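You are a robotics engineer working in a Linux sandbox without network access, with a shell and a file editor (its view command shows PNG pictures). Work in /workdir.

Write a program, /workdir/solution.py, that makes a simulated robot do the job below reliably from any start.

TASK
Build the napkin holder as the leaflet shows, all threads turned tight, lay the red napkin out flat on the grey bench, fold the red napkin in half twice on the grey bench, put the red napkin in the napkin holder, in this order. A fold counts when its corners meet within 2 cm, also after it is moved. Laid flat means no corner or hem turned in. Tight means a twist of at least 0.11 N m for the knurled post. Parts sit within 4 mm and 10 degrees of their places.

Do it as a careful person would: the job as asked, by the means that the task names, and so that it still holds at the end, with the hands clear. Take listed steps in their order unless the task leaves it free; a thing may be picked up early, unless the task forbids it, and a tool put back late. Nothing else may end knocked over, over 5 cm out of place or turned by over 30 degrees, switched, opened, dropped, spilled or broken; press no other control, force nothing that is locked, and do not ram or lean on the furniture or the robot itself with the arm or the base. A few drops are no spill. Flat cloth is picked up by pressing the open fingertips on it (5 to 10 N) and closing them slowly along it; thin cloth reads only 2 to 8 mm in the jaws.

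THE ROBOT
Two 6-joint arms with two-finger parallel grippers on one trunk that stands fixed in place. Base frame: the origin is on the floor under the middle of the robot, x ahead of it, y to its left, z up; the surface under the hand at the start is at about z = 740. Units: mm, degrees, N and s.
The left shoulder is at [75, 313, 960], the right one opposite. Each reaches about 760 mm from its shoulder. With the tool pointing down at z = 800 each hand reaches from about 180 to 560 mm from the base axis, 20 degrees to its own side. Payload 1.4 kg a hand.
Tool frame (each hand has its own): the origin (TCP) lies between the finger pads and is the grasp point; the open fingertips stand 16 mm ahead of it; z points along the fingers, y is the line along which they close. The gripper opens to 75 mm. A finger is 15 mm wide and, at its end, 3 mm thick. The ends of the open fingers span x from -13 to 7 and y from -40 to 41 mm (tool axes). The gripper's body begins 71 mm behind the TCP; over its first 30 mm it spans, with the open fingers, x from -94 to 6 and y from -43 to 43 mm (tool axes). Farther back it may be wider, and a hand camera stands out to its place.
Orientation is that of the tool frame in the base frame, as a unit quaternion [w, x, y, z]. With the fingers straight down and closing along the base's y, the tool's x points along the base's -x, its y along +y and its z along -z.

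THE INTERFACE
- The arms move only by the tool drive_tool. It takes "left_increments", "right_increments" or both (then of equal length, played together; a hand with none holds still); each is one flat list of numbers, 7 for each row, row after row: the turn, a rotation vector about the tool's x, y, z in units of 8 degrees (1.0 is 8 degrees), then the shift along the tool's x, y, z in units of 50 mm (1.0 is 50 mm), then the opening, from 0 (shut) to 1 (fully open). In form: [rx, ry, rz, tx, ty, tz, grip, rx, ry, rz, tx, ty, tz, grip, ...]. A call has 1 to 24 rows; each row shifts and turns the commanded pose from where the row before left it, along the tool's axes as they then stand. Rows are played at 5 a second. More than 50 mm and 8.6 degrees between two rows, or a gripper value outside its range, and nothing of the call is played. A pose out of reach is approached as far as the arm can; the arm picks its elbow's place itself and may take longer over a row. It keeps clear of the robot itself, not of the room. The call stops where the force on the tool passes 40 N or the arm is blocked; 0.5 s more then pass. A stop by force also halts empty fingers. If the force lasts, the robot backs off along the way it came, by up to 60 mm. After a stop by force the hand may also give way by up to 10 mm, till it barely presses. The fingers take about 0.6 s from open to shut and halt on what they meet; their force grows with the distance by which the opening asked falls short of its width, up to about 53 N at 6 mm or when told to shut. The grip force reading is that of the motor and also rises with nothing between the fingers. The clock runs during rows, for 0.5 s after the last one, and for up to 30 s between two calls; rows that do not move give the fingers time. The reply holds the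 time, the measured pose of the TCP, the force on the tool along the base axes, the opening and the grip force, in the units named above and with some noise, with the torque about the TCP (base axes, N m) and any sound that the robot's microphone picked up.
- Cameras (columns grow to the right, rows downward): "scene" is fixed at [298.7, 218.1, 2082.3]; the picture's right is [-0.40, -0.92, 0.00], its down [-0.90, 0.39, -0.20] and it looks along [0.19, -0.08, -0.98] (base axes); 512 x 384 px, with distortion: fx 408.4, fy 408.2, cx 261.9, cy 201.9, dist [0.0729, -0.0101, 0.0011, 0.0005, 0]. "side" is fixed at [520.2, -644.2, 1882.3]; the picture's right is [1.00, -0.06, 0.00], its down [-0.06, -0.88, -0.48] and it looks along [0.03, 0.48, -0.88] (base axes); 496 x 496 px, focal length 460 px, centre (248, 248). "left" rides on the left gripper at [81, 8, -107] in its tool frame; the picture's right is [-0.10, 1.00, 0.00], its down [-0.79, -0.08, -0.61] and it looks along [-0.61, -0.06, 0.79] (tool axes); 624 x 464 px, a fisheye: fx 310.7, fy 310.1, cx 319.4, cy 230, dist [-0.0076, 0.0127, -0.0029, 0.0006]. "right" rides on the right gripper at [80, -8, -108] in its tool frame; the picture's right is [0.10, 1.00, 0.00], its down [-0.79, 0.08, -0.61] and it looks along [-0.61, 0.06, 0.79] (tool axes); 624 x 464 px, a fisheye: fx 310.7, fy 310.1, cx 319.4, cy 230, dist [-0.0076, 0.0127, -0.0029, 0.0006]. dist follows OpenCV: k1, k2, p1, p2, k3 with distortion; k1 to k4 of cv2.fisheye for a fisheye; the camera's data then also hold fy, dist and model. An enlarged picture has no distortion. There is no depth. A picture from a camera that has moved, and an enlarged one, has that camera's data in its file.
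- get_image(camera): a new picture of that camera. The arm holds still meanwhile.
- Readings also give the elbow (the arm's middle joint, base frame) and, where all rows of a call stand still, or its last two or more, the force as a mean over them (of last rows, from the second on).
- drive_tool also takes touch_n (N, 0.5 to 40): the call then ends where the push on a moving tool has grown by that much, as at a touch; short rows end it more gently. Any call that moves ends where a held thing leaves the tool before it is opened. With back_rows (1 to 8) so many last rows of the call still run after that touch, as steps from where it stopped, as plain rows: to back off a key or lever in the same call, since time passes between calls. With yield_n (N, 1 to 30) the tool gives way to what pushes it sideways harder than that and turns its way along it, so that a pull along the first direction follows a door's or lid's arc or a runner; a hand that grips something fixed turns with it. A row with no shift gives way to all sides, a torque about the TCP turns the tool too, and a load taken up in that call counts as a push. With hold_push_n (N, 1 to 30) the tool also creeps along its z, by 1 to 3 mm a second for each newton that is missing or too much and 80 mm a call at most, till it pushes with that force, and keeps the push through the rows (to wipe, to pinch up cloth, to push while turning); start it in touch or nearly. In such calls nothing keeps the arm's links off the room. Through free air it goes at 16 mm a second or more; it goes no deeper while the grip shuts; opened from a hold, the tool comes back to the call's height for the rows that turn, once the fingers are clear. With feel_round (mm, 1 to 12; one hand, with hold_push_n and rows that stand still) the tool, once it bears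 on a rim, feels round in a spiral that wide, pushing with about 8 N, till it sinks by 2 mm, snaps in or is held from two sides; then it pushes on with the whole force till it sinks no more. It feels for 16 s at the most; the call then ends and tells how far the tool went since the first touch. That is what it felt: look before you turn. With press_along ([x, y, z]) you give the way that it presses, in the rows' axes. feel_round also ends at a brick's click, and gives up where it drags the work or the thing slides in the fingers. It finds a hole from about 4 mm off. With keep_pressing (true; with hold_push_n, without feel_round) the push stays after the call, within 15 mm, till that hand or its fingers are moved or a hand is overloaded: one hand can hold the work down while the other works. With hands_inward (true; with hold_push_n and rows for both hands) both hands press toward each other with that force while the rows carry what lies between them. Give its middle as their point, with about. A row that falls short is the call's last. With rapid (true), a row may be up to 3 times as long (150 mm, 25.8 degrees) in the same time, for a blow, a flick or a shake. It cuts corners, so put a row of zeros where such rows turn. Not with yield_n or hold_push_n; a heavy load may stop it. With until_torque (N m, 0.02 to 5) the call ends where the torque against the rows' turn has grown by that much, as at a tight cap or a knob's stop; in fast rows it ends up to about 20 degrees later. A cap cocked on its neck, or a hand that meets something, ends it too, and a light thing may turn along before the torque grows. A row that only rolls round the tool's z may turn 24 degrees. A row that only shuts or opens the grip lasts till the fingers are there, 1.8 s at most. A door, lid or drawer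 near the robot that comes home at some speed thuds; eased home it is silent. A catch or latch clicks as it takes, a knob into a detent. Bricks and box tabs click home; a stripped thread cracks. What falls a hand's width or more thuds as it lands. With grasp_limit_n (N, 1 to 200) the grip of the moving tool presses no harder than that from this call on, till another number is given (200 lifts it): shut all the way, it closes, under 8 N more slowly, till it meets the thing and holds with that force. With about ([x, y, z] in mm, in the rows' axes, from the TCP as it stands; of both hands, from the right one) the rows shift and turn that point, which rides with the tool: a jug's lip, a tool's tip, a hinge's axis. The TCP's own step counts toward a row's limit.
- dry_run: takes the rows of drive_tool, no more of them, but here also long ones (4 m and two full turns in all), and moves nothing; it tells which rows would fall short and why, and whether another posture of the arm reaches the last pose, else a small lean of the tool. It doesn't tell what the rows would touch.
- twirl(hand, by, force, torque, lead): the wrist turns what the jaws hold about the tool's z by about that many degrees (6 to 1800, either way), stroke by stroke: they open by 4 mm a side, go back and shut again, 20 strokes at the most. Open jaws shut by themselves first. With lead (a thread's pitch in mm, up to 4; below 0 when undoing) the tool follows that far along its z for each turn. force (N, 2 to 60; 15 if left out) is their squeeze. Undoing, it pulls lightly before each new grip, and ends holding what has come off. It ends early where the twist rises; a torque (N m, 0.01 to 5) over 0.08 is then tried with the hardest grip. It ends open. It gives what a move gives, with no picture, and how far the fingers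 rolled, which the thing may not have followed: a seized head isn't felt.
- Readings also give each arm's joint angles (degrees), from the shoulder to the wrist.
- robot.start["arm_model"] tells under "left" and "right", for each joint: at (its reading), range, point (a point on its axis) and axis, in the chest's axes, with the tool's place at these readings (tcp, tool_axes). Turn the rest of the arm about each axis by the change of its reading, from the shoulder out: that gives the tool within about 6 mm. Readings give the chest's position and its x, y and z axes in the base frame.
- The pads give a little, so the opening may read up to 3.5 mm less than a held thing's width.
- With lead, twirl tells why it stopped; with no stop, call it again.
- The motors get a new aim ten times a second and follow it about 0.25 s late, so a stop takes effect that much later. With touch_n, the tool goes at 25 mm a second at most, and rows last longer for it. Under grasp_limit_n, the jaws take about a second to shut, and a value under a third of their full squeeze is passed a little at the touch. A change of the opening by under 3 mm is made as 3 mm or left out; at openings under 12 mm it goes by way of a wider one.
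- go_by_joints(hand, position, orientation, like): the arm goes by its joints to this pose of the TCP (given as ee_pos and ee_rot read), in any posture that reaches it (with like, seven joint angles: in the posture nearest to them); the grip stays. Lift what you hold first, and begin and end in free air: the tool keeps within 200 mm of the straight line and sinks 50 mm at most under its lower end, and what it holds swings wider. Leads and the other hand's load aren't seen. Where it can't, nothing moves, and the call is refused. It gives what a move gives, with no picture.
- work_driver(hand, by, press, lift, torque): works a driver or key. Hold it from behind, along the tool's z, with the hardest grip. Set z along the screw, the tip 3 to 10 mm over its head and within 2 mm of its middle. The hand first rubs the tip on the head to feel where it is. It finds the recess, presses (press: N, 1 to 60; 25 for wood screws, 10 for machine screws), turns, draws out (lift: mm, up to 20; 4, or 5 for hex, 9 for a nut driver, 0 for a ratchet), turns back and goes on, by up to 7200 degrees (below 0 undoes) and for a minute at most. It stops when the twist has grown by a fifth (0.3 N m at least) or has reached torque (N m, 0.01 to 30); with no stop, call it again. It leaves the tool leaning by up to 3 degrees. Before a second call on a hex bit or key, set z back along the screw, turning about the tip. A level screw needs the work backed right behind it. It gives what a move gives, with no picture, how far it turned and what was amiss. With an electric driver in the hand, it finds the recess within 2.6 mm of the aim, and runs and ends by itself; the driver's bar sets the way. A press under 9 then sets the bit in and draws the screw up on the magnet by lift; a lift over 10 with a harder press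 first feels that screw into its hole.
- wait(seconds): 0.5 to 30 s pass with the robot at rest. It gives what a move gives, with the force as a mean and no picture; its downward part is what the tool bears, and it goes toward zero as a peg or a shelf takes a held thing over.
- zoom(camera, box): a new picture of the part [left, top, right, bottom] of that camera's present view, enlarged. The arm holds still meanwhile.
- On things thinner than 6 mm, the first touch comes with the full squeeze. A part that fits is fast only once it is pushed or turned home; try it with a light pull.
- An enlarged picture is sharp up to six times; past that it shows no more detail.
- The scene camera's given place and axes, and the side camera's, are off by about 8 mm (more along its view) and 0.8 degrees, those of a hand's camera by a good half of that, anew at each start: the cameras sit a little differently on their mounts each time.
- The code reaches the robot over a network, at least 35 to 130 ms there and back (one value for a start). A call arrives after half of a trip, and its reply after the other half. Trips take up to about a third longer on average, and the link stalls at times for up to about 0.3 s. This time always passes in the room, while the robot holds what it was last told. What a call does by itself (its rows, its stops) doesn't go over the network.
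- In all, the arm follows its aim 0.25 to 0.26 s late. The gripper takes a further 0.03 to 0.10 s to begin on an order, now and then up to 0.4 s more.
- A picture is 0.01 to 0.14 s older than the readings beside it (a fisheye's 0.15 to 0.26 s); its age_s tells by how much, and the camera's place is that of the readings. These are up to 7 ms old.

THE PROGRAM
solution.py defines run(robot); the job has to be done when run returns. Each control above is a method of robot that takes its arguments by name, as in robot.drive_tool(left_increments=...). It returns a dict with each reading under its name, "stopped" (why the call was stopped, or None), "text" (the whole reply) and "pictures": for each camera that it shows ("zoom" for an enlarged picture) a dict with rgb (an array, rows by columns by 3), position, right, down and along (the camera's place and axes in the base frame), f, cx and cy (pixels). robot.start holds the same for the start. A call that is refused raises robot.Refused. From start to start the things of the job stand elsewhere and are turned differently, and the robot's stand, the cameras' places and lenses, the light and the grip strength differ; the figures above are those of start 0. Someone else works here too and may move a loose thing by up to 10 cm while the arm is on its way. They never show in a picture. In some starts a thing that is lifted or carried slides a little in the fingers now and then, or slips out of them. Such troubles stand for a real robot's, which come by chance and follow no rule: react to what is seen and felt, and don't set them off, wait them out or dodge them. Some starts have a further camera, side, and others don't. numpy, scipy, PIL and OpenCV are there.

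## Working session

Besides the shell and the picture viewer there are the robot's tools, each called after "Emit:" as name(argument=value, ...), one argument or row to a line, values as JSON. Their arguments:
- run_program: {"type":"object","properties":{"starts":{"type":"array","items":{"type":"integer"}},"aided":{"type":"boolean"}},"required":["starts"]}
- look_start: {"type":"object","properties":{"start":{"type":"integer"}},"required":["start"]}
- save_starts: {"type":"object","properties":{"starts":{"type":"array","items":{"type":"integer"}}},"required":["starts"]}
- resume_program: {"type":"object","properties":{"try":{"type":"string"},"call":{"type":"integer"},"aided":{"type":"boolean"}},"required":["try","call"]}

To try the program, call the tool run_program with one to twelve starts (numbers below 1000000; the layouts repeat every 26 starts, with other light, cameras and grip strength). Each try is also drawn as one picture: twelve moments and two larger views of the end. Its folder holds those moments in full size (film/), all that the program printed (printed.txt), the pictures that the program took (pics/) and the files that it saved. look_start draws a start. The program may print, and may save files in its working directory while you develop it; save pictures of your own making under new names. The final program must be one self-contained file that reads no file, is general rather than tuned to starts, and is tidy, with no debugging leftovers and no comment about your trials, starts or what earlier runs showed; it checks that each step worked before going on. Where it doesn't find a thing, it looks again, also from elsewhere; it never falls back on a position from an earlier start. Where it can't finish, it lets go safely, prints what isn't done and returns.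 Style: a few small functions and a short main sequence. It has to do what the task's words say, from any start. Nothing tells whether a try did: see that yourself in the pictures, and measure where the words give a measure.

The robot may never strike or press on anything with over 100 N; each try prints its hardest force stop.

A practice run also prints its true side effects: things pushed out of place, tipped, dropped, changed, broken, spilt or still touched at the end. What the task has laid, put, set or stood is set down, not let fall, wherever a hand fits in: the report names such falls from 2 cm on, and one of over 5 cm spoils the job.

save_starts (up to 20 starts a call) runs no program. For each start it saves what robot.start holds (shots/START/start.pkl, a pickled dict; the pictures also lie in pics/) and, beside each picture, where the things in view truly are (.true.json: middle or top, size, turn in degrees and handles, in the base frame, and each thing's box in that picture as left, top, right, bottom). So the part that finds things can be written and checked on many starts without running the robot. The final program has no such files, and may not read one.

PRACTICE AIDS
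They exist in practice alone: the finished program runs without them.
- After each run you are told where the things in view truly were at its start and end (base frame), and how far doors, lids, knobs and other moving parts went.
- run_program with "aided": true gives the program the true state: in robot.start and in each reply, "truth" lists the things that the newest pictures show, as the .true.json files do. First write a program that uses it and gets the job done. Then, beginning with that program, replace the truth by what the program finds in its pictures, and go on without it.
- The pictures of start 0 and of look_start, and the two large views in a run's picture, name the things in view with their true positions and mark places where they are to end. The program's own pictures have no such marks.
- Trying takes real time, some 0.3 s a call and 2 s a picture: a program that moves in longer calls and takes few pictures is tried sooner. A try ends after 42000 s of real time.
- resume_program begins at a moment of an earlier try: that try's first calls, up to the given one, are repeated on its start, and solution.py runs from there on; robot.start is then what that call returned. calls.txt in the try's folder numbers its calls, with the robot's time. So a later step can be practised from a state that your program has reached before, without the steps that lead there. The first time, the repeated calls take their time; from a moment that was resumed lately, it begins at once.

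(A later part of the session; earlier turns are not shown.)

```bash
cd /workdir && sed -i '/^for n in /,$d' dev/p1005.py && cat >> dev/p1005.py <<'EOF'
print('park',at(room.rig.left.fake))
for y in (470,445,420,395,370,130):
    room.rig.left.fake=shift(200,y,980)@DOWN
    for l,p.pose in spots(room,p,W('088_zoom'))[:3]:
        if norm(p.middle[:2]-(270,379))<40:
            s,f=match(room,p,W('089_zoom'),(2,2,2),(5,5,6)); print(y,round(l,2),p.middle,p.pose[:3,2],'share',round(s,2))
EOF
timeout 40 ./py dev/p1005.py 2>&1 | tail -12; sed -n 1905,1931p solution.py | cut -c1-200
```

```text
board 0.7288135593220338 [363.23 483.52 740.  ]
first [376.62 469.38 759.86]
park [200. 470. 980.]
470 0.47 [272.9  381.48 755.07] [ 0.41 -0.91 -0.09] share 0.43
445 0.37 [274.41 381.48 755.07] [ 0.31 -0.95 -0.09] share 0.37
130 0.65 [269.96 379.92 754.78] [ 0.59 -0.81 -0.09] share 0.97
    hand.go(down)
    park(room, room.rig.left)
    hand.part, turned, tight = None, 0, False
    while not tight and turned < 2400:
        now = np.argmin([apart(hand.aim, t)[1] for t in stroke])
        if turned == 0 and now < len(stroke) - 4 and apart(hand.aim, stroke[now])[1] < 10:
            hand.follow(stroke[now:])
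            turned, now = 7.5 * (len(stroke) - now), len(stroke) - 1
        hand.jaws(head + 11)
        if apart(hand.aim, stroke[now])[1] < 10:
            hand.follow([*stroke[now::-3], stroke[0]], rapid=True)
        else:
            travel(room, hand, stroke[0])
        hand.settle(stroke[0], 1.0, 3)
        if hand.jaws(0, grasp_limit_n=SCREW_SQUEEZE if turned < 1200 else 200) < head - 5:
            raise Mishap("a post came off its stud")
        hand.follow([stroke[1], stroke[2], stroke[2]])
        lag = hand.joints(hand.aim)[5] - hand.joints(hand.pose)[5]
        tight = (room.rig.reply["right_moment"][2] + JOINT_STIFFNESS[5] * (lag - 0.5)) / 2 > TIGHT
        if tight:
            hand.follow([stroke[3]] * 2)
        else:
            hand.follow(stroke[3:], until_torque=0.2)
        turned += apart(stroke[0], hand.pose)[1]
    release(room, hand)
    if not tight:
        raise Failed("a post does not get tight")
```

```bash
cd /workdir && ./py - <<'EOF'
from sub import sub
sub('c_plan.py','''def park_pose(room, hand):
''','''def tucked_pose(hand):
    """A pose before the trunk, in which a hand lets the scene camera see what it hides when parked."""
    return shift(240, 130 * hand.side, 990) @ turn(Z, -25 * hand.side) @ DOWN


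def park_pose(room, hand):
''')
sub('d_survey.py','travel(room, hand, shift(240, 130 * hand.side, 990) @ turn(Z, -25 * hand.side) @ DOWN)','travel(room, hand, tucked_pose(hand))')
sub('e_parts.py',"then all over the bench, last with the hands' cameras.","then all over the bench, with the hands' cameras, and last where the parked arms were.")
sub('e_parts.py','''    part.pose, part.on_board = None, False
    for by_hand''','''    part.pose, part.on_board, square = None, False, box((-250, 250), (-250, 250), (BENCH_Z,))
    for by_hand''')
sub('e_parts.py','''centre * [1, 1, 0] + box((-250, 250), (-250, 250), (BENCH_Z,)))''','''centre * [1, 1, 0] + square)''')
sub('e_parts.py','''    part.pose = last
    raise Mishap(f"a {part.kind.name} is nowhere to be seen")
''','''    park(room, *rig.hands)
    for hand in rig.hands:
        travel(room, hand, tucked_pose(hand))
    whole = rig.overview()
    if not spot(room, part, rig.zoom(whole, at(last) * [1, 1, 0] + square), whole):
        part.pose = last
        raise Mishap(f"a {part.kind.name} is nowhere to be seen")
''')
EOF
python3 build.py && diff solution_175.py solution.py
sed -i "/^print('park'/,\$d" dev/p1005.py && cat >> dev/p1005.py <<'EOF'
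def _park(room,*hs): room.rig.left.fake=shift(200,470,980)@DOWN
def _travel(room,h,t): h.fake=t; print('tuck',h.name)
lib.park,lib.travel=_park,_travel
lib.look_at=lambda *a:W('088_zoom')
room.rig.zoom=lambda v,pts,least=80:W('088_zoom' if np.ptp(pts[:,0])>300 else '089_zoom')
p.pose=None; search(room,p); print('found',p.middle)
EOF
timeout 60 ./py dev/p1005.py 2>&1 | tail -8; ./py -c "
import runpy; m=runpy.run_path('/workdir/solution.py'); print(callable(m['run']), m['PATIENCE'], m['TIGHT'])"; grep -c 'print("   \|trace(\|checkpoint(\|watch_' solution.py
```

```text
692c692
< PATIENCE = 6900.0  # s of real time, after which no further step is begun
---
> PATIENCE = 40000.0  # s of real time, after which no further step is begun
845a846,850
> def tucked_pose(hand):
>     """A pose before the trunk, in which a hand lets the scene camera see what it hides when parked."""
>     return shift(240, 130 * hand.side, 990) @ turn(Z, -25 * hand.side) @ DOWN
> 
> 
997c1002
<             travel(room, hand, shift(240, 130 * hand.side, 990) @ turn(Z, -25 * hand.side) @ DOWN)
---
>             travel(room, hand, tucked_pose(hand))
1408c1413
<     """Find a loose part: first round where it was, then all over the bench, last with the hands' cameras."""
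---
>     """Find a loose part: first round where it was, then all over the bench, with the hands' cameras, and last where the parked arms were."""
1417c1422
<     part.pose, part.on_board = None, False
---
>     part.pose, part.on_board, square = None, False, box((-250, 250), (-250, 250), (BENCH_Z,))
1423c1428
<             view = rig.zoom(whole, centre * [1, 1, 0] + box((-250, 250), (-250, 250), (BENCH_Z,)))
---
>             view = rig.zoom(whole, centre * [1, 1, 0] + square)
1426,1427c1431,1437
<     part.pose = last
<     raise Mishap(f"a {part.kind.name} is nowhere to be seen")
---
>     park(room, *rig.hands)
>     for hand in rig.hands:
>         travel(room, hand, tucked_pose(hand))
>     whole = rig.overview()
>     if not spot(room, part, rig.zoom(whole, at(last) * [1, 1, 0] + square), whole):
>         part.pose = last
>         raise Mishap(f"a {part.kind.name} is nowhere to be seen")
board 0.7288135593220338 [363.23 483.52 740.  ]
first [376.62 469.38 759.86]
tuck left
tuck right
found [269.9  378.44 754.66]
True 40000.0 0.19
0
```

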